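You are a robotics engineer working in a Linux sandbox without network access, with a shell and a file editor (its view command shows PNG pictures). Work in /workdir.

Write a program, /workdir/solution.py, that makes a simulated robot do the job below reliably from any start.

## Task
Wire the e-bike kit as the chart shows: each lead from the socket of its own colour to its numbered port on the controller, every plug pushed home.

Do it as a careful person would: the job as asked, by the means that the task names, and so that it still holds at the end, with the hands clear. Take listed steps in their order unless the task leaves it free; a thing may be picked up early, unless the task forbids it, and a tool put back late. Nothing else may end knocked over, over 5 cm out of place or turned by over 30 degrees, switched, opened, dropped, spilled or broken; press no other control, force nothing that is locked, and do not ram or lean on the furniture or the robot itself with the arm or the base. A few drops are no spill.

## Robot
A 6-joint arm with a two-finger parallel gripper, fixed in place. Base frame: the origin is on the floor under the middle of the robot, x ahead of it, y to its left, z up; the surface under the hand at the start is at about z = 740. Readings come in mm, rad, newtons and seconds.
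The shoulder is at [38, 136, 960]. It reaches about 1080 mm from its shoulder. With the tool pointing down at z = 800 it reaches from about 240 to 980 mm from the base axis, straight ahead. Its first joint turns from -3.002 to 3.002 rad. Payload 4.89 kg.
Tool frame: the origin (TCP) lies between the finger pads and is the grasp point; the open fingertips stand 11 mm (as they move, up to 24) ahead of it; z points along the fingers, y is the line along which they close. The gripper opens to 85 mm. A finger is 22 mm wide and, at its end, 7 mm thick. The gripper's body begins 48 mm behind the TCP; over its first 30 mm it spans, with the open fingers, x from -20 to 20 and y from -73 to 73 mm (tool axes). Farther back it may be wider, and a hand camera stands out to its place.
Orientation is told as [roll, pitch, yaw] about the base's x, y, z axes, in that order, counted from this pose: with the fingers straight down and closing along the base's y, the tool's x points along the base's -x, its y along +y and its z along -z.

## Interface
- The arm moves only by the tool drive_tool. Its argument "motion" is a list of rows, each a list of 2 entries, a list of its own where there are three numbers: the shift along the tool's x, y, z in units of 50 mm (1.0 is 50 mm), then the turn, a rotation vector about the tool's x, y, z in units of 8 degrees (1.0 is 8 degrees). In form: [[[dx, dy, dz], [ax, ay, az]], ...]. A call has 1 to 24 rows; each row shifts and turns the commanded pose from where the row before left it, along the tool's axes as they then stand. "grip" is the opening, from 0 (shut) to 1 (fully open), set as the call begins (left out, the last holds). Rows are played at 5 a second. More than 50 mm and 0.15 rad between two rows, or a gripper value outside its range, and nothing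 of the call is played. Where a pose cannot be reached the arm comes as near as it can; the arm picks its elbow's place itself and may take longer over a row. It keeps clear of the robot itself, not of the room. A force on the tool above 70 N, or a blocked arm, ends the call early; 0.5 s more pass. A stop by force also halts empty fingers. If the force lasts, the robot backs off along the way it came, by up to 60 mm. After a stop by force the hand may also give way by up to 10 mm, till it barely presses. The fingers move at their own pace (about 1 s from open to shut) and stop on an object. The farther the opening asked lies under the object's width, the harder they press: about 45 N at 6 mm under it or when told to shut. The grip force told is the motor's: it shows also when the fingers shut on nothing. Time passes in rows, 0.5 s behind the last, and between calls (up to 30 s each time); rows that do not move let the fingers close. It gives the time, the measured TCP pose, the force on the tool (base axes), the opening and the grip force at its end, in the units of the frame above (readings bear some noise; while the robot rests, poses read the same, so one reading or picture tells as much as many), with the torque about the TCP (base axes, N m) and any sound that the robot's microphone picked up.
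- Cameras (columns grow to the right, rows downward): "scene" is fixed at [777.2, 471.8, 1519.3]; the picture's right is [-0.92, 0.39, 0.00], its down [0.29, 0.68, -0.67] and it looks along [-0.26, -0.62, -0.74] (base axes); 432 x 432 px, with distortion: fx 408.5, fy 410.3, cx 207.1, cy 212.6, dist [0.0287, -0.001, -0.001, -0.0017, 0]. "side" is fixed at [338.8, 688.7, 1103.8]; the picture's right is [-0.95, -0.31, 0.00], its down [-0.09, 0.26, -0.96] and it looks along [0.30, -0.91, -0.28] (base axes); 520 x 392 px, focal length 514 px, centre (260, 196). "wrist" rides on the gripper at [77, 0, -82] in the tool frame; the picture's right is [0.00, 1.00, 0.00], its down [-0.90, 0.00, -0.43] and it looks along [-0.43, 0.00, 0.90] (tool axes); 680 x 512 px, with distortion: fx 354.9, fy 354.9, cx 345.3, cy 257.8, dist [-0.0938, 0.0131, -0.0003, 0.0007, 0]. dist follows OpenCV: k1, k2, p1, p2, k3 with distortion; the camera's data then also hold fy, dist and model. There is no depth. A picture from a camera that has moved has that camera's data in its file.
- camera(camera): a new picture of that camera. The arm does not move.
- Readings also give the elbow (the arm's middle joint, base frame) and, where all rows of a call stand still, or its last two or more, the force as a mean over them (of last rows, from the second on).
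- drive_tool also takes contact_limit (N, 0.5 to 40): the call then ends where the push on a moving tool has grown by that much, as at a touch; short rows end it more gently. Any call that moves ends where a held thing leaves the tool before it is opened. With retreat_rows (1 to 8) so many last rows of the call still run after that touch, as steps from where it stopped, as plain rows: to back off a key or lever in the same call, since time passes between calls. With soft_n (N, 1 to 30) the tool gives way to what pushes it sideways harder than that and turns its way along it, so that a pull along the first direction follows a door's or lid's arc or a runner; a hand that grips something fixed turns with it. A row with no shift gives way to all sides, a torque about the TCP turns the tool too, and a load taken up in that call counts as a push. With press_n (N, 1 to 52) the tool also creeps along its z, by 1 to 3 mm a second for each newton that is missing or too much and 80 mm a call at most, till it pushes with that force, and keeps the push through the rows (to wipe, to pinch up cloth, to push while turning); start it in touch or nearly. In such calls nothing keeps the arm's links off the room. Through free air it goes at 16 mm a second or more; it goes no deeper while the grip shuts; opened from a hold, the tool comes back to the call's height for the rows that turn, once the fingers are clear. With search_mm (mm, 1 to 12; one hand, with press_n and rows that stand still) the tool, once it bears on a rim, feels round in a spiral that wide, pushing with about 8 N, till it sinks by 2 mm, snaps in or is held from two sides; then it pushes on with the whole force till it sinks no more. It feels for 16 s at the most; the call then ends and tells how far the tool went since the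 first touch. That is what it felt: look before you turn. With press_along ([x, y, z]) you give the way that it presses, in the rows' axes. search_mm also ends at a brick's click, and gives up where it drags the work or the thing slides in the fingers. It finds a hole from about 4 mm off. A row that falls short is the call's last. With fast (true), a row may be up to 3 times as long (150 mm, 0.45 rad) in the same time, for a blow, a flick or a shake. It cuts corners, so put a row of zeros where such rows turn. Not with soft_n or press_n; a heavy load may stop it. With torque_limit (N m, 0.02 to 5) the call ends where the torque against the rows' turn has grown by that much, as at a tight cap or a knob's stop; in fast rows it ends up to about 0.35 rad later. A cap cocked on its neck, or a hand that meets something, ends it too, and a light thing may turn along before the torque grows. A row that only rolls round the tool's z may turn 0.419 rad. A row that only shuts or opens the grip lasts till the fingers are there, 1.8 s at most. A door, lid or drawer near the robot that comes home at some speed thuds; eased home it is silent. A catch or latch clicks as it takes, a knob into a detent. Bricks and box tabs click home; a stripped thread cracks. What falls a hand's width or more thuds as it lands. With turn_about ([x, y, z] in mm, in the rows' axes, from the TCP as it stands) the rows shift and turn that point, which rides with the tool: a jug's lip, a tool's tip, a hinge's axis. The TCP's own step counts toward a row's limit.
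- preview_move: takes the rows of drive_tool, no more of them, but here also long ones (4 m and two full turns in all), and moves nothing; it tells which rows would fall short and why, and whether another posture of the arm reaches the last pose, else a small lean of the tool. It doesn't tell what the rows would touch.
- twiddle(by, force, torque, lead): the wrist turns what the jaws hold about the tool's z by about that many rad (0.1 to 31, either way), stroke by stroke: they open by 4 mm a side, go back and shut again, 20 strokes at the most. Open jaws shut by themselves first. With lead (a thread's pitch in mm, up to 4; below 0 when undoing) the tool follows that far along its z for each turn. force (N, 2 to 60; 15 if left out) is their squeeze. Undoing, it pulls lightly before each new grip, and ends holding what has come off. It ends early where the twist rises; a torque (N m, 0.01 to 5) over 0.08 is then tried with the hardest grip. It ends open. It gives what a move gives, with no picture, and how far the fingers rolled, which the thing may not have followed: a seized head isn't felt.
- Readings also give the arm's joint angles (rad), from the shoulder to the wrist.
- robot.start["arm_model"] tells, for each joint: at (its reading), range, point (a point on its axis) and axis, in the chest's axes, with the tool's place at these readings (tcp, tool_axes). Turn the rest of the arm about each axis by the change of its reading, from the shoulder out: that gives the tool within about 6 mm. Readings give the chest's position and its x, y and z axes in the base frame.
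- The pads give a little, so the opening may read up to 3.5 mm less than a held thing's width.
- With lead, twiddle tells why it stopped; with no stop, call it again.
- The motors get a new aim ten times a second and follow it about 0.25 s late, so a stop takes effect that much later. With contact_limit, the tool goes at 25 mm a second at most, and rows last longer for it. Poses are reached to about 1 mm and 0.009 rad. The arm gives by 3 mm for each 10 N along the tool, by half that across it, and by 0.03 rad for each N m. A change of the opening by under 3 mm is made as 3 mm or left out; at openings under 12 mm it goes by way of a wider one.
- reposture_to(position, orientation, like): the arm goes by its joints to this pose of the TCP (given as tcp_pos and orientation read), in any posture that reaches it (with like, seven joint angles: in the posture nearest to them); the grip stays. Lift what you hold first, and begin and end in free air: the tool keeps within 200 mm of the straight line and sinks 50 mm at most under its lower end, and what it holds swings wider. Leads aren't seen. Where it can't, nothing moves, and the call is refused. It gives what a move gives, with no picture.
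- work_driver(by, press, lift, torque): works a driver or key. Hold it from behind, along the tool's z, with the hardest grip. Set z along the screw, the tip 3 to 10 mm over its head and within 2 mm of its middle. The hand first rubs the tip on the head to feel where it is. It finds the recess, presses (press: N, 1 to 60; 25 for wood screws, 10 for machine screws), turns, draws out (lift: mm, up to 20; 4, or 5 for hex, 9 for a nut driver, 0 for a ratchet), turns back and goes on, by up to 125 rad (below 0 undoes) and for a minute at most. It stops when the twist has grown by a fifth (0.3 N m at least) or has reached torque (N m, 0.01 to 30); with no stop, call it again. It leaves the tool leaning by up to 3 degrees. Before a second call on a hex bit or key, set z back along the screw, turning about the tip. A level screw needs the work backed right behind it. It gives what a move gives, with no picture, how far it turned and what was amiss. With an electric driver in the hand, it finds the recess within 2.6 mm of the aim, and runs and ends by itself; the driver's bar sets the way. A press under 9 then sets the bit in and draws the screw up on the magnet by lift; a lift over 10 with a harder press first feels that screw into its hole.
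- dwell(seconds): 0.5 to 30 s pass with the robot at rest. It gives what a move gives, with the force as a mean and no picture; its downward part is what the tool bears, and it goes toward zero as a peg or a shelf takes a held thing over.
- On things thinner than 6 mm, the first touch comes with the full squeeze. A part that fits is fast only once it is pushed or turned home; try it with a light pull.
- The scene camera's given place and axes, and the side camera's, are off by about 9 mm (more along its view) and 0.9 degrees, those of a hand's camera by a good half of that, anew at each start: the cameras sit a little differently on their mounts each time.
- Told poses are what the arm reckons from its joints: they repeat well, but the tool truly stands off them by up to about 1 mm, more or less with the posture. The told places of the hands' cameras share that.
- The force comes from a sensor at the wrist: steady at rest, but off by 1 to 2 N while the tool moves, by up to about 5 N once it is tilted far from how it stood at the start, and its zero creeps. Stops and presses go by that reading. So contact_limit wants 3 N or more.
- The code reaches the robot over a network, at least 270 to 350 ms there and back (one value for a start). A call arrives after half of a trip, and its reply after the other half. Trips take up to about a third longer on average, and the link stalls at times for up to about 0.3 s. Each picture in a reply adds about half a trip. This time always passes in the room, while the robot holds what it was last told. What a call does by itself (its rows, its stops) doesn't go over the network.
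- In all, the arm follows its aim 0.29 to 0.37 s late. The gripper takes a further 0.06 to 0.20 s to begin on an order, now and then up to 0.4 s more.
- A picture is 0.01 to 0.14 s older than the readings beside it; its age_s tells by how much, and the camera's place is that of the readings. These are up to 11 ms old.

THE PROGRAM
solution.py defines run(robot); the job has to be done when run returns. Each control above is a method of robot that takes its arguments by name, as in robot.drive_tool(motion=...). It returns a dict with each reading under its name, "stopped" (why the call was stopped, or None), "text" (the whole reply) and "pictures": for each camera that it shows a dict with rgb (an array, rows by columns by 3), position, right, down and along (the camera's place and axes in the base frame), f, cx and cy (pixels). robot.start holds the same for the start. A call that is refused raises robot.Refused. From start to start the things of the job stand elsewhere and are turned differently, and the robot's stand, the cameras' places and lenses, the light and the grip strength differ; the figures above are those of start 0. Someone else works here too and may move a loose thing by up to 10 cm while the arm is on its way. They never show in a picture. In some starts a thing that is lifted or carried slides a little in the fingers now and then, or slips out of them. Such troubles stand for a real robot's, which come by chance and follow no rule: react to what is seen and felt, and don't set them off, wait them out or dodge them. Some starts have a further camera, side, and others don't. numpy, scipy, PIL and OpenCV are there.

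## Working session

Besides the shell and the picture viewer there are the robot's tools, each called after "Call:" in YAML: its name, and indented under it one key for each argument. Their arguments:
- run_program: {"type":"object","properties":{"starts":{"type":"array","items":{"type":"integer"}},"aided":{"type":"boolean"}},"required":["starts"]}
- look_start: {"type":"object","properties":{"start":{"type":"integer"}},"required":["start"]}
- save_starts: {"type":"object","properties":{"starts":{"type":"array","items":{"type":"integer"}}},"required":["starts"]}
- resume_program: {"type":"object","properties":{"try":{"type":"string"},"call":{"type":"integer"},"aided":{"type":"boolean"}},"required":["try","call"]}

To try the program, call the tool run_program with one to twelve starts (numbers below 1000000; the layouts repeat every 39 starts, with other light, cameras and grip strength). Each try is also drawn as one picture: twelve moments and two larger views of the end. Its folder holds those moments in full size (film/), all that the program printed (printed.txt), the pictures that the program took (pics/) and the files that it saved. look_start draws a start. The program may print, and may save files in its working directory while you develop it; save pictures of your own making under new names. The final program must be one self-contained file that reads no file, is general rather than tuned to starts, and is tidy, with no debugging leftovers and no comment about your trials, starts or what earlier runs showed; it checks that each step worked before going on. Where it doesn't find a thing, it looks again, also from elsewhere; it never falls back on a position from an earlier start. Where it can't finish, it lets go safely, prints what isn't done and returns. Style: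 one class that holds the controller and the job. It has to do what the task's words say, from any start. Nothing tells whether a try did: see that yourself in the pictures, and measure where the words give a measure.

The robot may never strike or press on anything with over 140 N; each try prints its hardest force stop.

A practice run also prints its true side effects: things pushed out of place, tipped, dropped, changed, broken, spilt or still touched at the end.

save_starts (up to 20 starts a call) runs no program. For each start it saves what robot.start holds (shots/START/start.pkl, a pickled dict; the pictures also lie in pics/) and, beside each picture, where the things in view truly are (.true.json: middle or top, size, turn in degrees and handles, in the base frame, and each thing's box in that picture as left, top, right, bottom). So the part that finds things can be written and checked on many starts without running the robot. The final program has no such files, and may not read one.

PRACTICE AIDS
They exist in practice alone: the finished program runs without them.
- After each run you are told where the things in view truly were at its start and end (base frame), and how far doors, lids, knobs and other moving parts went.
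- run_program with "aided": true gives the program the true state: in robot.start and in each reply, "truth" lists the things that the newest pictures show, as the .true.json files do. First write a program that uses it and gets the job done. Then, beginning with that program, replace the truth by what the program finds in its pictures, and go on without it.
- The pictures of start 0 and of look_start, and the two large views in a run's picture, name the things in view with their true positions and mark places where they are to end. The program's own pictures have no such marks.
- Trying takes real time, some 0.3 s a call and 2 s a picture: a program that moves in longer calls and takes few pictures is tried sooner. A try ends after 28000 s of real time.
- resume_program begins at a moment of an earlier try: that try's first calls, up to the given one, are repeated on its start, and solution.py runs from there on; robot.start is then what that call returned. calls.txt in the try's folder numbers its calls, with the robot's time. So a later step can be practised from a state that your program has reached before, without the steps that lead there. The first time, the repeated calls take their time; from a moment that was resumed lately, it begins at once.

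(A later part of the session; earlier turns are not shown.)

View /workdir/dev/m0.png

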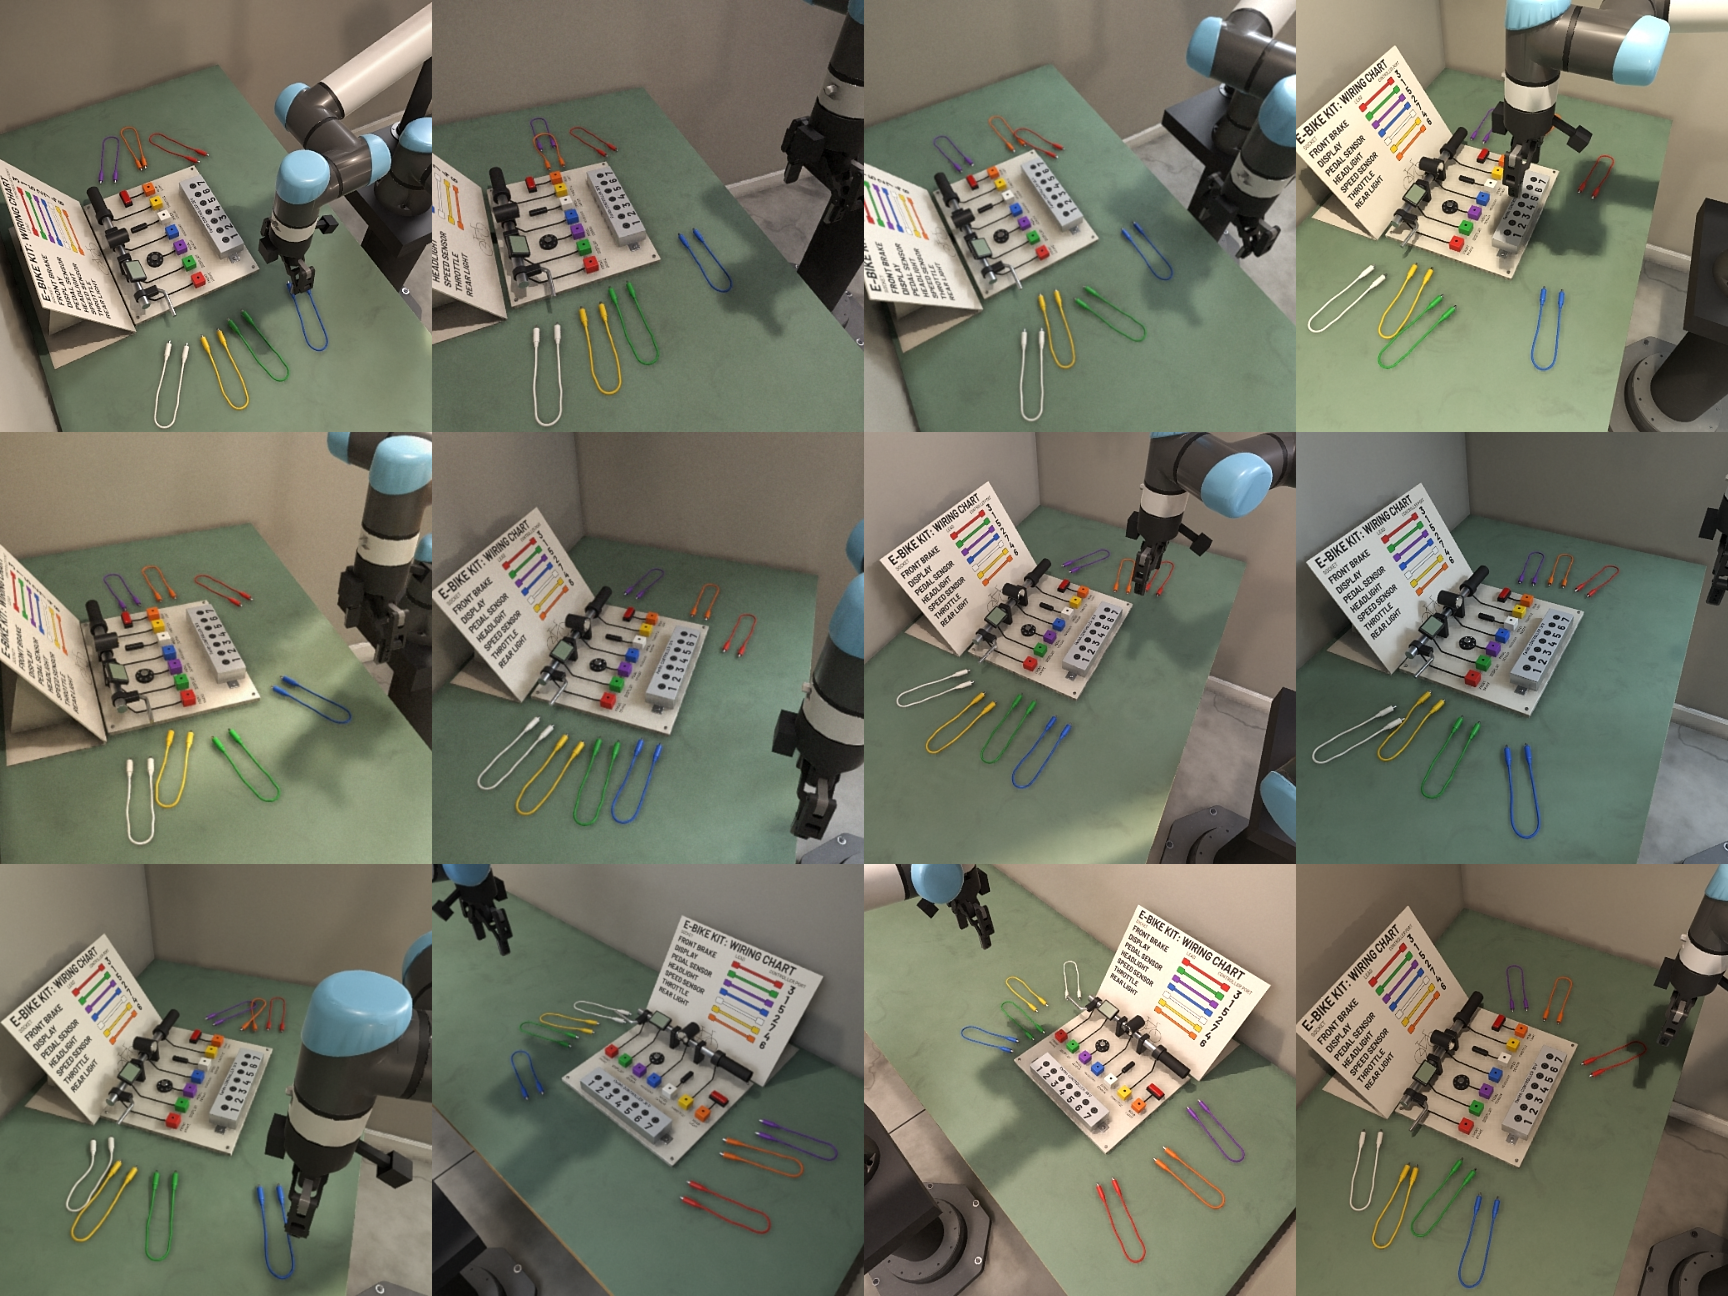

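View /workdir/dev/m1.png

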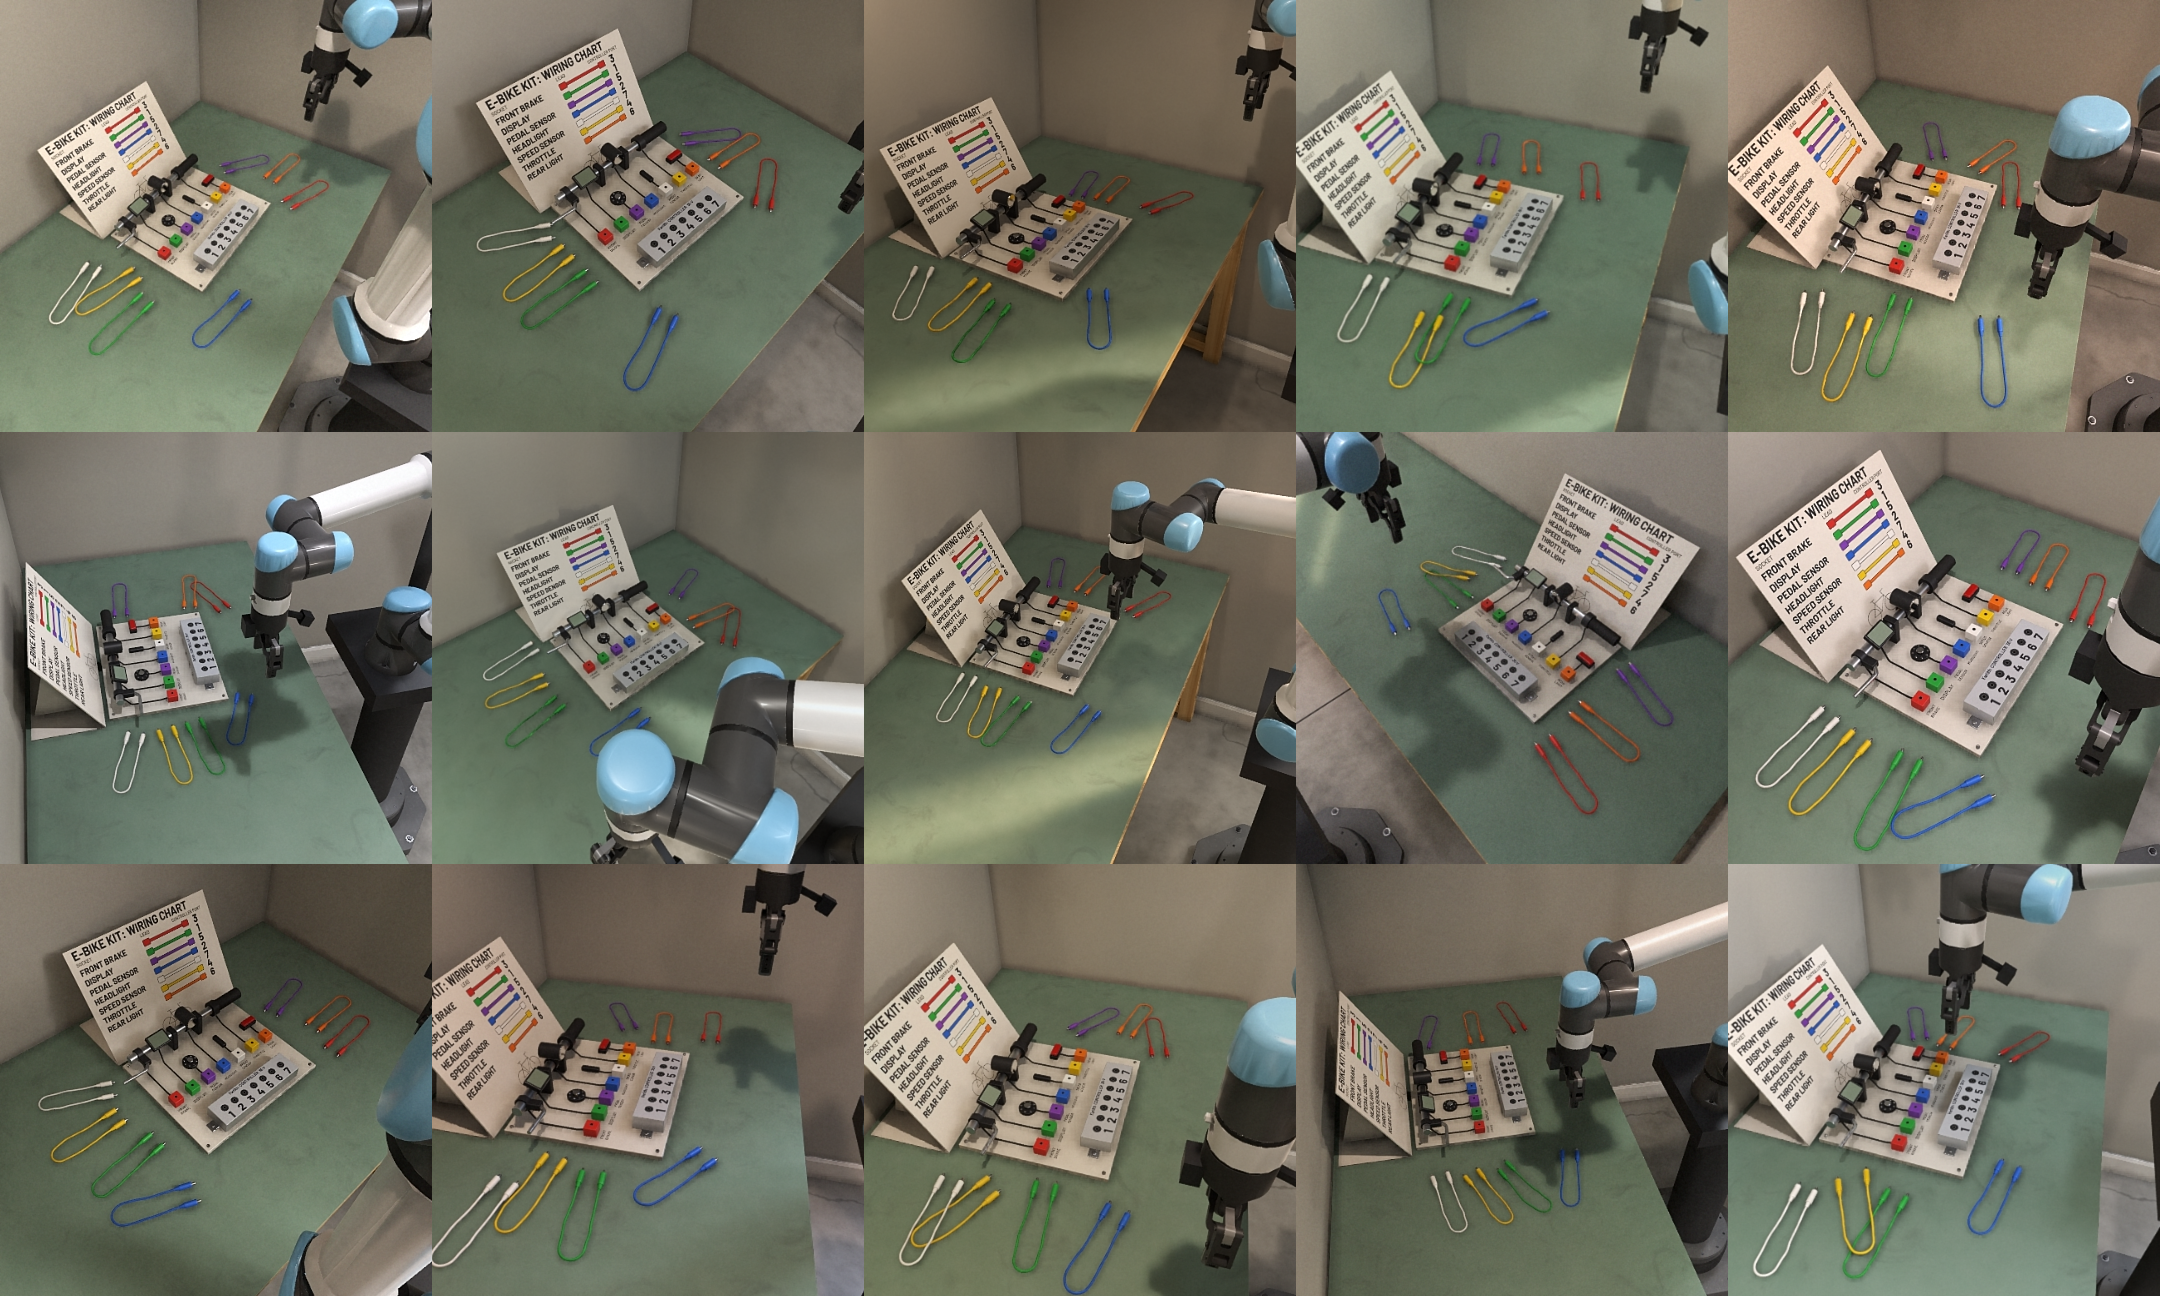

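```bash
cd /workdir; cat > dev/base.py <<'E'
import numpy as np, cv2, json, pickle, time
from scipy.spatial.transform import Rotation as Rot
R0=np.diag([-1.,1,-1])
def rpy2R(o): return Rot.from_euler('xyz',o).as_matrix()@R0
def R2rpy(R): return Rot.from_matrix(R@R0).as_euler('xyz')
def Rz(a): return Rot.from_euler('z',a,degrees=True).as_matrix()
def Ry(a): return Rot.from_euler('y',a,degrees=True).as_matrix()
def tool(yaw,tilt): return Rz(yaw)@Ry(tilt)@R0
class B:
    def __init__(s,robot):
        s.r=robot; s.take(robot.start); s.cp,s.cR=s.p.copy(),s.R.copy(); s.log=[]
    def take(s,o):
        s.o=o
        if 'tcp_pos' in o: s.p=np.array(o['tcp_pos']); s.R=rpy2R(o['orientation'])
        return o
    def rows(s,p,R,step=45,ang=.13):
        p=np.array(p,float)
        rv=Rot.from_matrix(s.cR.T@R).as_rotvec()
        n=int(max(1,np.ceil(np.linalg.norm(p-s.cp)/step),np.ceil(np.linalg.norm(rv)/ang)))
        out=[];Rc=s.cR
        for i in range(n):
            out.append([(Rc.T@(p-s.cp)/n/50).tolist(),(np.degrees(rv/n)/8).tolist()])
            Rc=Rc@Rot.from_rotvec(rv/n).as_matrix()
        s.cp,s.cR=p,R
        return out
    def go(s,p,R=None,step=45,ang=.13,still=0,**k):
        if R is None:R=s.cR
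        rows=s.rows(p,R,step,ang)+[[[0,0,0],[0,0,0]]]*still
        for i in range(0,len(rows),24):
            t=time.time()
            o=s.take(s.r.drive_tool(motion=rows[i:i+24],**k))
            print('go',np.round(p,1),'err',np.round(s.p-s.cp,1),np.round(Rot.from_matrix(s.R@s.cR.T).as_rotvec(),3),'t',o['time'],'F',o['wrist_force'],'op',o['opening'],o['finger_force'],o['stopped'],list(o['pictures']),'q',o['joint angles'],round(time.time()-t,1))
            if o['stopped']:
                print(o['text']); s.cp,s.cR=s.p.copy(),s.R.copy(); break
        return o
    def pic(s,c='wrist'):
        t=time.time()
        o=s.r.camera(camera=c); s.log.append(o); print('pic',c,len(s.log)-1,round(time.time()-t,1)); return o
    def save(s): pickle.dump(s.log,open('log.pkl','wb'))
E
cat dev/base.py > solution.py; cat >> solution.py <<'E'
def run(robot):
    b=B(robot)
    print(robot.start['truth'])
    o=b.go([600,-150,1050],tool(0,25)); print(o['text']); print(o.keys())
    o=b.pic(); print(o['text']); print(o.keys()); print(o['truth'])
    b.go([600,-150,900],tool(0,25)); o=b.pic(); print(o['truth'])
    b.go([560,-150,830],tool(0,10)); b.pic()
    b.go([620,-150,830],tool(0,10)); b.pic()
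    b.go([560,-150,850],tool(0,-25)); b.pic(); b.pic('side')
    b.go([680,-150,1000],tool(0,-30)); b.pic()
    b.go([560,-150,880],tool(90,10)); b.pic()
    b.go([428,-50,800],tool(90,10)); b.pic()
    b.go([428,-50,780],tool(90,50),grip=0.3); b.pic(); b.pic('side'); b.pic('scene')
    b.go([428,-50,800],tool(0,0),grip=1); 
    b.go([428,-50,765],tool(0,0),grip=1); b.pic(); b.pic('side')
    b.go([428,-50,900],tool(0,0),grip=1)
    b.go([428,350,900],tool(0,0),grip=0.13); b.pic('side'); b.pic()
    b.go([428,350,900],tool(105,0)); b.pic('side')
    b.save()
E
```

```text
(no output)
```

Call:
run_program:
  starts: [0]
  aided: true

```text
start 0: the program ran to its end; ended at 42 s after 31 calls; force stops 0; side effects: none; picture: runs/003_start0/film.png
truly, at the start (base frame, mm): red lead middle [392.0, -414.0, 743.0]; red plug middle [387.0, -317.0, 746.0], turned -8.0 degrees; red plug middle [426.0, -323.0, 746.0], turned -8.0 degrees; green lead middle [617.0, 155.0, 743.0]; green plug middle [589.0, 62.0, 746.0], turned -4.0 degrees; green plug middle [629.0, 59.0, 746.0], turned -4.0 degrees; purple lead middle [681.0, -532.0, 743.0]; purple plug middle [669.0, -436.0, 746.0], turned -4.0 degrees; purple plug middle [708.0, -439.0, 746.0], turned -4.0 degrees; blue lead middle [425.0, 48.0, 743.0]; blue plug middle [408.0, -47.0, 746.0], turned 2.0 degrees; blue plug middle [448.0, -46.0, 746.0], turned 2.0 degrees; white lead middle [771.0, 188.0, 743.0]; white plug middle [749.0, 93.0, 746.0], turned -1.0 degrees; white plug middle [789.0, 92.0, 746.0], turned -1.0 degrees; yellow lead middle [671.0, 217.0, 743.0]
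truly, at the end (base frame, mm): red lead middle [392.0, -414.0, 743.0]; red plug middle [387.0, -317.0, 746.0], turned -8.0 degrees; red plug middle [426.0, -323.0, 746.0], turned -8.0 degrees; green lead middle [617.0, 155.0, 743.0]; green plug middle [589.0, 62.0, 746.0], turned -4.0 degrees; green plug middle [629.0, 59.0, 746.0], turned -4.0 degrees; purple lead middle [681.0, -532.0, 743.0]; purple plug middle [669.0, -436.0, 746.0], turned -4.0 degrees; purple plug middle [708.0, -439.0, 746.0], turned -4.0 degrees; blue lead middle [425.0, 48.0, 743.0]; blue plug middle [408.0, -47.0, 746.0], turned 2.0 degrees; blue plug middle [448.0, -46.0, 746.0], turned 2.0 degrees; white lead middle [771.0, 188.0, 743.0]; white plug middle [749.0, 93.0, 746.0], turned -1.0 degrees; white plug middle [789.0, 92.0, 746.0], turned -1.0 degrees; yellow lead middle [671.0, 217.0, 743.0]
', 'centre': [789.0, 92.0, 746.0], 'size': [11.0, 11.0, 48.0], 'yaw': -1.0, 'tilt': 90, 'foot_top_z': [740.0, 751.0]}, {'name': 'yellow lead', 'centre': [671.0, 217.0, 743.0], 'corners': [[649.0, 275.0, 742.0], [664.0, 141.0, 746.0], [703.0, 148.0, 746.0], [675.0, 278.0, 742.0]], 'top_z': 746.0}]
go [ 560 -150  830] err [-0.6  0.6  0.4] [-0.001  0.001 -0.003] t 7.0 F [-0.2, 0.0, 0.4] op 85.1 0.1 None [] q [-0.51, 0.391, 0.0, 1.936, 2.173, 1.658, -0.499] 1.0
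pic wrist 2 1.1
go [ 620 -150  830] err [-0.4  0.7 -0.6] [-0.002  0.005 -0.003] t 8.9 F [-0.7, 0.2, 0.4] op 85.1 0.0 None [] q [-0.461, 0.503, 0.0, 1.756, 2.098, 1.651, -0.45] 0.7
pic wrist 3 0.9
go [ 560 -150  850] err [-0.4  0.2 -0.1] [-0.    -0.002 -0.002] t 11.4 F [1.5, 0.1, -0.8] op 85.1 0.1 None [] q [-0.682, 0.255, 0.0, 2.347, 2.953, 1.3, -0.632] 0.8
pic wrist 4 1.1
pic side 5 0.5
go [ 680 -150 1000] err [-0.4  0.7  0.2] [ 0.002  0.005 -0.002] t 14.5 F [1.4, -0.2, -1.5] op 85.1 0.1 None [] q [-0.55, 0.197, 0.0, 1.939, 2.588, 1.309, -0.487] 0.9
pic wrist 6 1.0
go [ 560 -150  880] err [-0.1  0.  -0.4] [0.004 0.    0.001] t 18.6 F [0.5, 0.7, 0.5] op 85.1 0.1 None [] q [-0.48, 0.244, 0.0, 2.059, 2.384, 1.723, -2.058] 1.4
pic wrist 7 1.4
go [428 -50 800] err [-0.2  0.  -0.1] [ 0.002 -0.002  0.002] t 21.1 F [0.2, -0.1, -0.1] op 85.1 0.0 None [] q [-0.394, 0.15, 0.0, 2.517, 2.735, 1.731, -1.972] 1.0
pic wrist 8 1.1
go [428 -50 780] err [ 0.3  0.3 -0.4] [-0.    -0.003  0.001] t 23.7 F [-0.3, 0.6, -0.5] op 25.5 0.0 None [] q [0.005, 0.541, 0.0, 2.473, 3.011, 2.443, -1.562] 1.1
pic wrist 9 1.2
pic side 10 0.7
pic scene 11 0.9
go [428 -50 800] err [-0.2  0.1 -0.9] [-0.    -0.002 -0.002] t 29.1 F [0.3, 0.0, 0.0] op 85.1 0.2 None [] q [-0.504, 0.122, 0.0, 2.501, 2.627, 1.571, -0.503] 2.4
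go [428 -50 765] err [ 0.2 -0.2 -0.5] [-0.002 -0.002 -0.002] t 30.4 F [0.2, -0.2, 0.4] op 85.1 0.1 None [] q [-0.503, 0.248, 0.0, 2.524, 2.775, 1.573, -0.503] 0.7
pic wrist 12 1.6
pic side 13 0.7
go [428 -50 900] err [-0.4  0.1 -0.7] [-0.004 -0.004 -0.001] t 32.9 F [-0.2, -0.1, -0.7] op 85.1 0.1 None [] q [-0.504, -0.155, 0.0, 2.382, 2.231, 1.573, -0.503] 1.1
go [428 350 900] err [-0.2  0.1 -0.5] [-0.    -0.002 -0.004] t 35.8 F [0.1, 0.2, -0.3] op 10.6 0.0 None [] q [0.494, 0.182, 0.0, 2.037, 2.222, 1.573, 0.497] 2.0
pic side 14 1.3
pic wrist 15 1.4
go [428 350 900] err [ 0.1 -0.1 -0.7] [ 0.    -0.001 -0.004] t 40.9 F [0.3, -0.3, -0.2] op 10.6 0.0 None [] q [0.492, 0.182, 0.0, 2.037, 2.222, 1.573, -1.337] 2.5
pic side 16 1.2
```

```bash
cd /workdir/runs/003_start0; ls . pics film; cut -c1-400 printed.txt | head -40; head -8 calls.txt; grep -o "'name': '[a-z A-Z0-9]*'" printed.txt | sort | uniq -c
cat > /workdir/dev/mont.py <<'E'
import sys,cv2,numpy as np
out,c,sc=sys.argv[1],int(sys.argv[2]),float(sys.argv[3])
ims=[cv2.imread(f) for f in sys.argv[4:]]
H=max(i.shape[0] for i in ims);W=max(i.shape[1] for i in ims)
L=[]
for f,i in zip(sys.argv[4:],ims):
    z=np.zeros((H,W,3),np.uint8); z[:i.shape[0],:i.shape[1]]=i
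    z=cv2.resize(z,None,fx=sc,fy=sc,interpolation=cv2.INTER_AREA if sc<1 else cv2.INTER_CUBIC)
    cv2.putText(z,f.split('/')[-1][:-4],(4,14),0,.5,(0,255,255),1); L.append(z)
while len(L)%c: L.append(L[0]*0)
cv2.imwrite(out,np.vstack([np.hstack(L[i:i+c]) for i in range(0,len(L),c)]))
E
```

```text
.:
calls.txt
film
film.png
log.pkl
pics
printed.txt
solution.py

film:
00_0s.png
01_5s.png
02_11s.png
03_11s.png
04_19s.png
05_24s.png
06_25s.png
07_30s.png
08_36s.png
09_36s.png
10_41s.png
11_42s.png

pics:
000_scene.json
000_scene.png
000_side.json
000_side.png
000_wrist.json
000_wrist.png
002_wrist.json
002_wrist.png
004_wrist.json
004_wrist.png
007_wrist.json
007_wrist.png
009_wrist.json
009_wrist.png
012_wrist.json
012_wrist.png
013_side.json
013_side.png
015_wrist.json
015_wrist.png
018_wrist.json
018_wrist.png
020_wrist.json
020_wrist.png
023_wrist.json
023_wrist.png
024_side.json
024_side.png
025_scene.json
025_scene.png
029_wrist.json
029_wrist.png
030_side.json
030_side.png
034_side.json
034_side.png
035_wrist.json
035_wrist.png
038_side.json
038_side.png
[{'name': 'red lead', 'centre': [392.0, -414.0, 743.0], 'corners': [[370.0, -474.0, 742.0], [399.0, -476.0, 742.0], [423.0, -344.0, 746.0], [383.0, -338.0, 746.0]], 'top_z': 746.0}, {'name': 'red plug', 'centre': [387.0, -317.0, 746.0], 'size': [11.0, 11.0, 48.0], 'yaw': -8.0, 'tilt': 90, 'foot_top_z': [740.0, 751.0]}, {'name': 'red plug', 'centre': [426.0, -323.0, 746.0], 'size': [11.0, 11.0, 48.
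go [ 600 -150 1050] err [-0.1 -0.3 -0.1] [ 0.002  0.001 -0.003] t 2.6 F [-0.7, 0.2, 0.3] op 85.1 0.1 None [] q [-0.435, 0.396, 0.0, 1.286, 1.281, 1.747, -0.398] 1.3
time: 2.6
tcp_pos: [599.9, -150.3, 1049.9]
orientation: [0.002, 0.437, -0.002]
wrist_force: [-0.7, 0.2, 0.3]
moment: [-0.03, -0.15, 0.02]
opening: 85.1
finger_force: 0.1
joint angles: [-0.435, 0.396, 0.0, 1.286, 1.281, 1.747, -0.398]
elbow: [211.8, -62.9, 1351.8]
joints allow a turn about the tool's z of: [3.316, -2.618]
chest position: [0.1, -0.2, 959.9]
chest axes: [[1.0, -0.0001, -0.0001], [0.0001, 1.0, 0.0001], [0.0001, -0.0001, 1.0]]
dict_keys(['stopped', 'text', 'time', 'tcp_pos', 'orientation', 'wrist_force', 'moment', 'opening', 'finger_force', 'joint angles', 'elbow', "joints allow a turn about the tool's z of", 'chest position', 'chest axes', 'truth', 'pictures'])
pic wrist 0 1.4
taken
dict_keys(['stopped', 'text', 'taken', 'truth', 'pictures'])
[{'name': 'red lead', 'centre': [392.0, -414.0, 743.0], 'corners': [[370.0, -474.0, 742.0], [399.0, -476.0, 742.0], [423.0, -344.0, 746.0], [383.0, -338.0, 746.0]], 'top_z': 746.0}, {'name': 'red plug', 'centre': [387.0, -317.0, 746.0], 'size': [11.0, 11.0, 48.0], 'yaw': -8.0, 'tilt': 90, 'foot_top_z': [740.0, 751.0]}, {'name': 'red plug', 'centre': [426.0, -323.0, 746.0], 'size': [11.0, 11.0, 48.
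go [ 600 -150  900] err [-0.7  0.   0.1] [ 0.     0.002 -0.002] t 4.9 F [-1.1, 0.3, 0.9] op 85.1 0.1 None [] q [-0.435, 0.497, 0.0, 1.538, 1.632, 1.749, -0.396] 0.9
pic wrist 1 2.0
[{'name': 'red lead', 'centre': [392.0, -414.0, 743.0], 'corners': [[370.0, -474.0, 742.0], [399.0, -476.0, 742.0], [423.0, -344.0, 746.0], [383.0, -338.0, 746.0]], 'top_z': 746.0}, {'name': 'red plug', 'centre': [387.0, -317.0, 746.0], 'size': [11.0, 11.0, 48.0], 'yaw': -8.0, 'tilt': 90, 'foot_top_z': [740.0, 751.0]}, {'name': 'red plug', 'centre': [426.0, -323.0, 746.0], 'size': [11.0, 11.0, 48.
go [ 560 -150  830] err [-0.6  0.6  0.4] [-0.001  0.001 -0.003] t 7.0 F [-0.2, 0.0, 0.4] op 85.1 0.1 None [] q [-0.51, 0.391, 0.0, 1.936, 2.173, 1.658, -0.499] 1.0
pic wrist 2 1.1
go [ 620 -150  830] err [-0.4  0.7 -0.6] [-0.002  0.005 -0.003] t 8.9 F [-0.7, 0.2, 0.4] op 85.1 0.0 None [] q [-0.461, 0.503, 0.0, 1.756, 2.098, 1.651, -0.45] 0.7
pic wrist 3 0.9
go [ 560 -150  850] err [-0.4  0.2 -0.1] [-0.    -0.002 -0.002] t 11.4 F [1.5, 0.1, -0.8] op 85.1 0.1 None [] q [-0.682, 0.255, 0.0, 2.347, 2.953, 1.3, -0.632] 0.8
pic wrist 4 1.1
pic side 5 0.5
go [ 680 -150 1000] err [-0.4  0.7  0.2] [ 0.002  0.005 -0.002] t 14.5 F [1.4, -0.2, -1.5] op 85.1 0.1 None [] q [-0.55, 0.197, 0.0, 1.939, 2.588, 1.309, -0.487] 0.9
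pic wrist 6 1.0
go [ 560 -150  880] err [-0.1  0.  -0.4] [0.004 0.    0.001] t 18.6 F [0.5, 0.7, 0.5] op 85.1 0.1 None [] q [-0.48, 0.244, 0.0, 2.059, 2.384, 1.723, -2.058] 1.4
pic wrist 7 1.4
go [428 -50 800] err [-0.2  0.  -0.1] [ 0.002 -0.002  0.002] t 21.1 F [0.2, -0.1, -0.1] op 85.1 0.0 None [] q [-0.394, 0.15, 0.0, 2.517, 2.735, 1.731, -1.972] 1.0
pic wrist 8 1.1
go [428 -50 780] err [ 0.3  0.3 -0.4] [-0.    -0.003  0.001] t 23.7 F [-0.3, 0.6, -0.5] op 25.5 0.0 None [] q [0.005, 0.541, 0.0, 2.473, 3.011, 2.443, -1.562] 1.1
pic wrist 9 1.2
pic side 10 0.7
pic scene 11 0.9
go [428 -50 800] err [-0.2  0.1 -0.9] [-0.    -0.002 -0.002] t 29.1 F [0.3, 0.0, 0.0] op 85.1 0.2 None [] q [-0.504, 0.122, 0.0, 2.501, 2.627, 1.571, -0.503] 2.4
1 2.6 s drive_tool
2 3.0 s camera
3 4.9 s drive_tool
4 5.3 s camera
5 7.0 s drive_tool
6 7.4 s camera
7 8.9 s drive_tool
8 9.2 s camera
      3 'name': 'blue lead'
      6 'name': 'blue plug'
      3 'name': 'green lead'
      6 'name': 'green plug'
      3 'name': 'purple lead'
      6 'name': 'purple plug'
      3 'name': 'red lead'
      6 'name': 'red plug'
      3 'name': 'white lead'
      6 'name': 'white plug'
      3 'name': 'yellow lead'
```

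```bash
cd /workdir/runs/003_start0/pics; python3 /workdir/dev/mont.py /workdir/dev/m.png 3 1 002_wrist.png 004_wrist.png 007_wrist.png 009_wrist.png 012_wrist.png 015_wrist.png 018_wrist.png 020_wrist.png 023_wrist.png;  python3 /workdir/dev/mont.py /workdir/dev/m1.png 3 1 013_side.png 024_side.png 029_wrist.png 034_side.png 035_wrist.png 038_side.png
```

```text
(no output)
```

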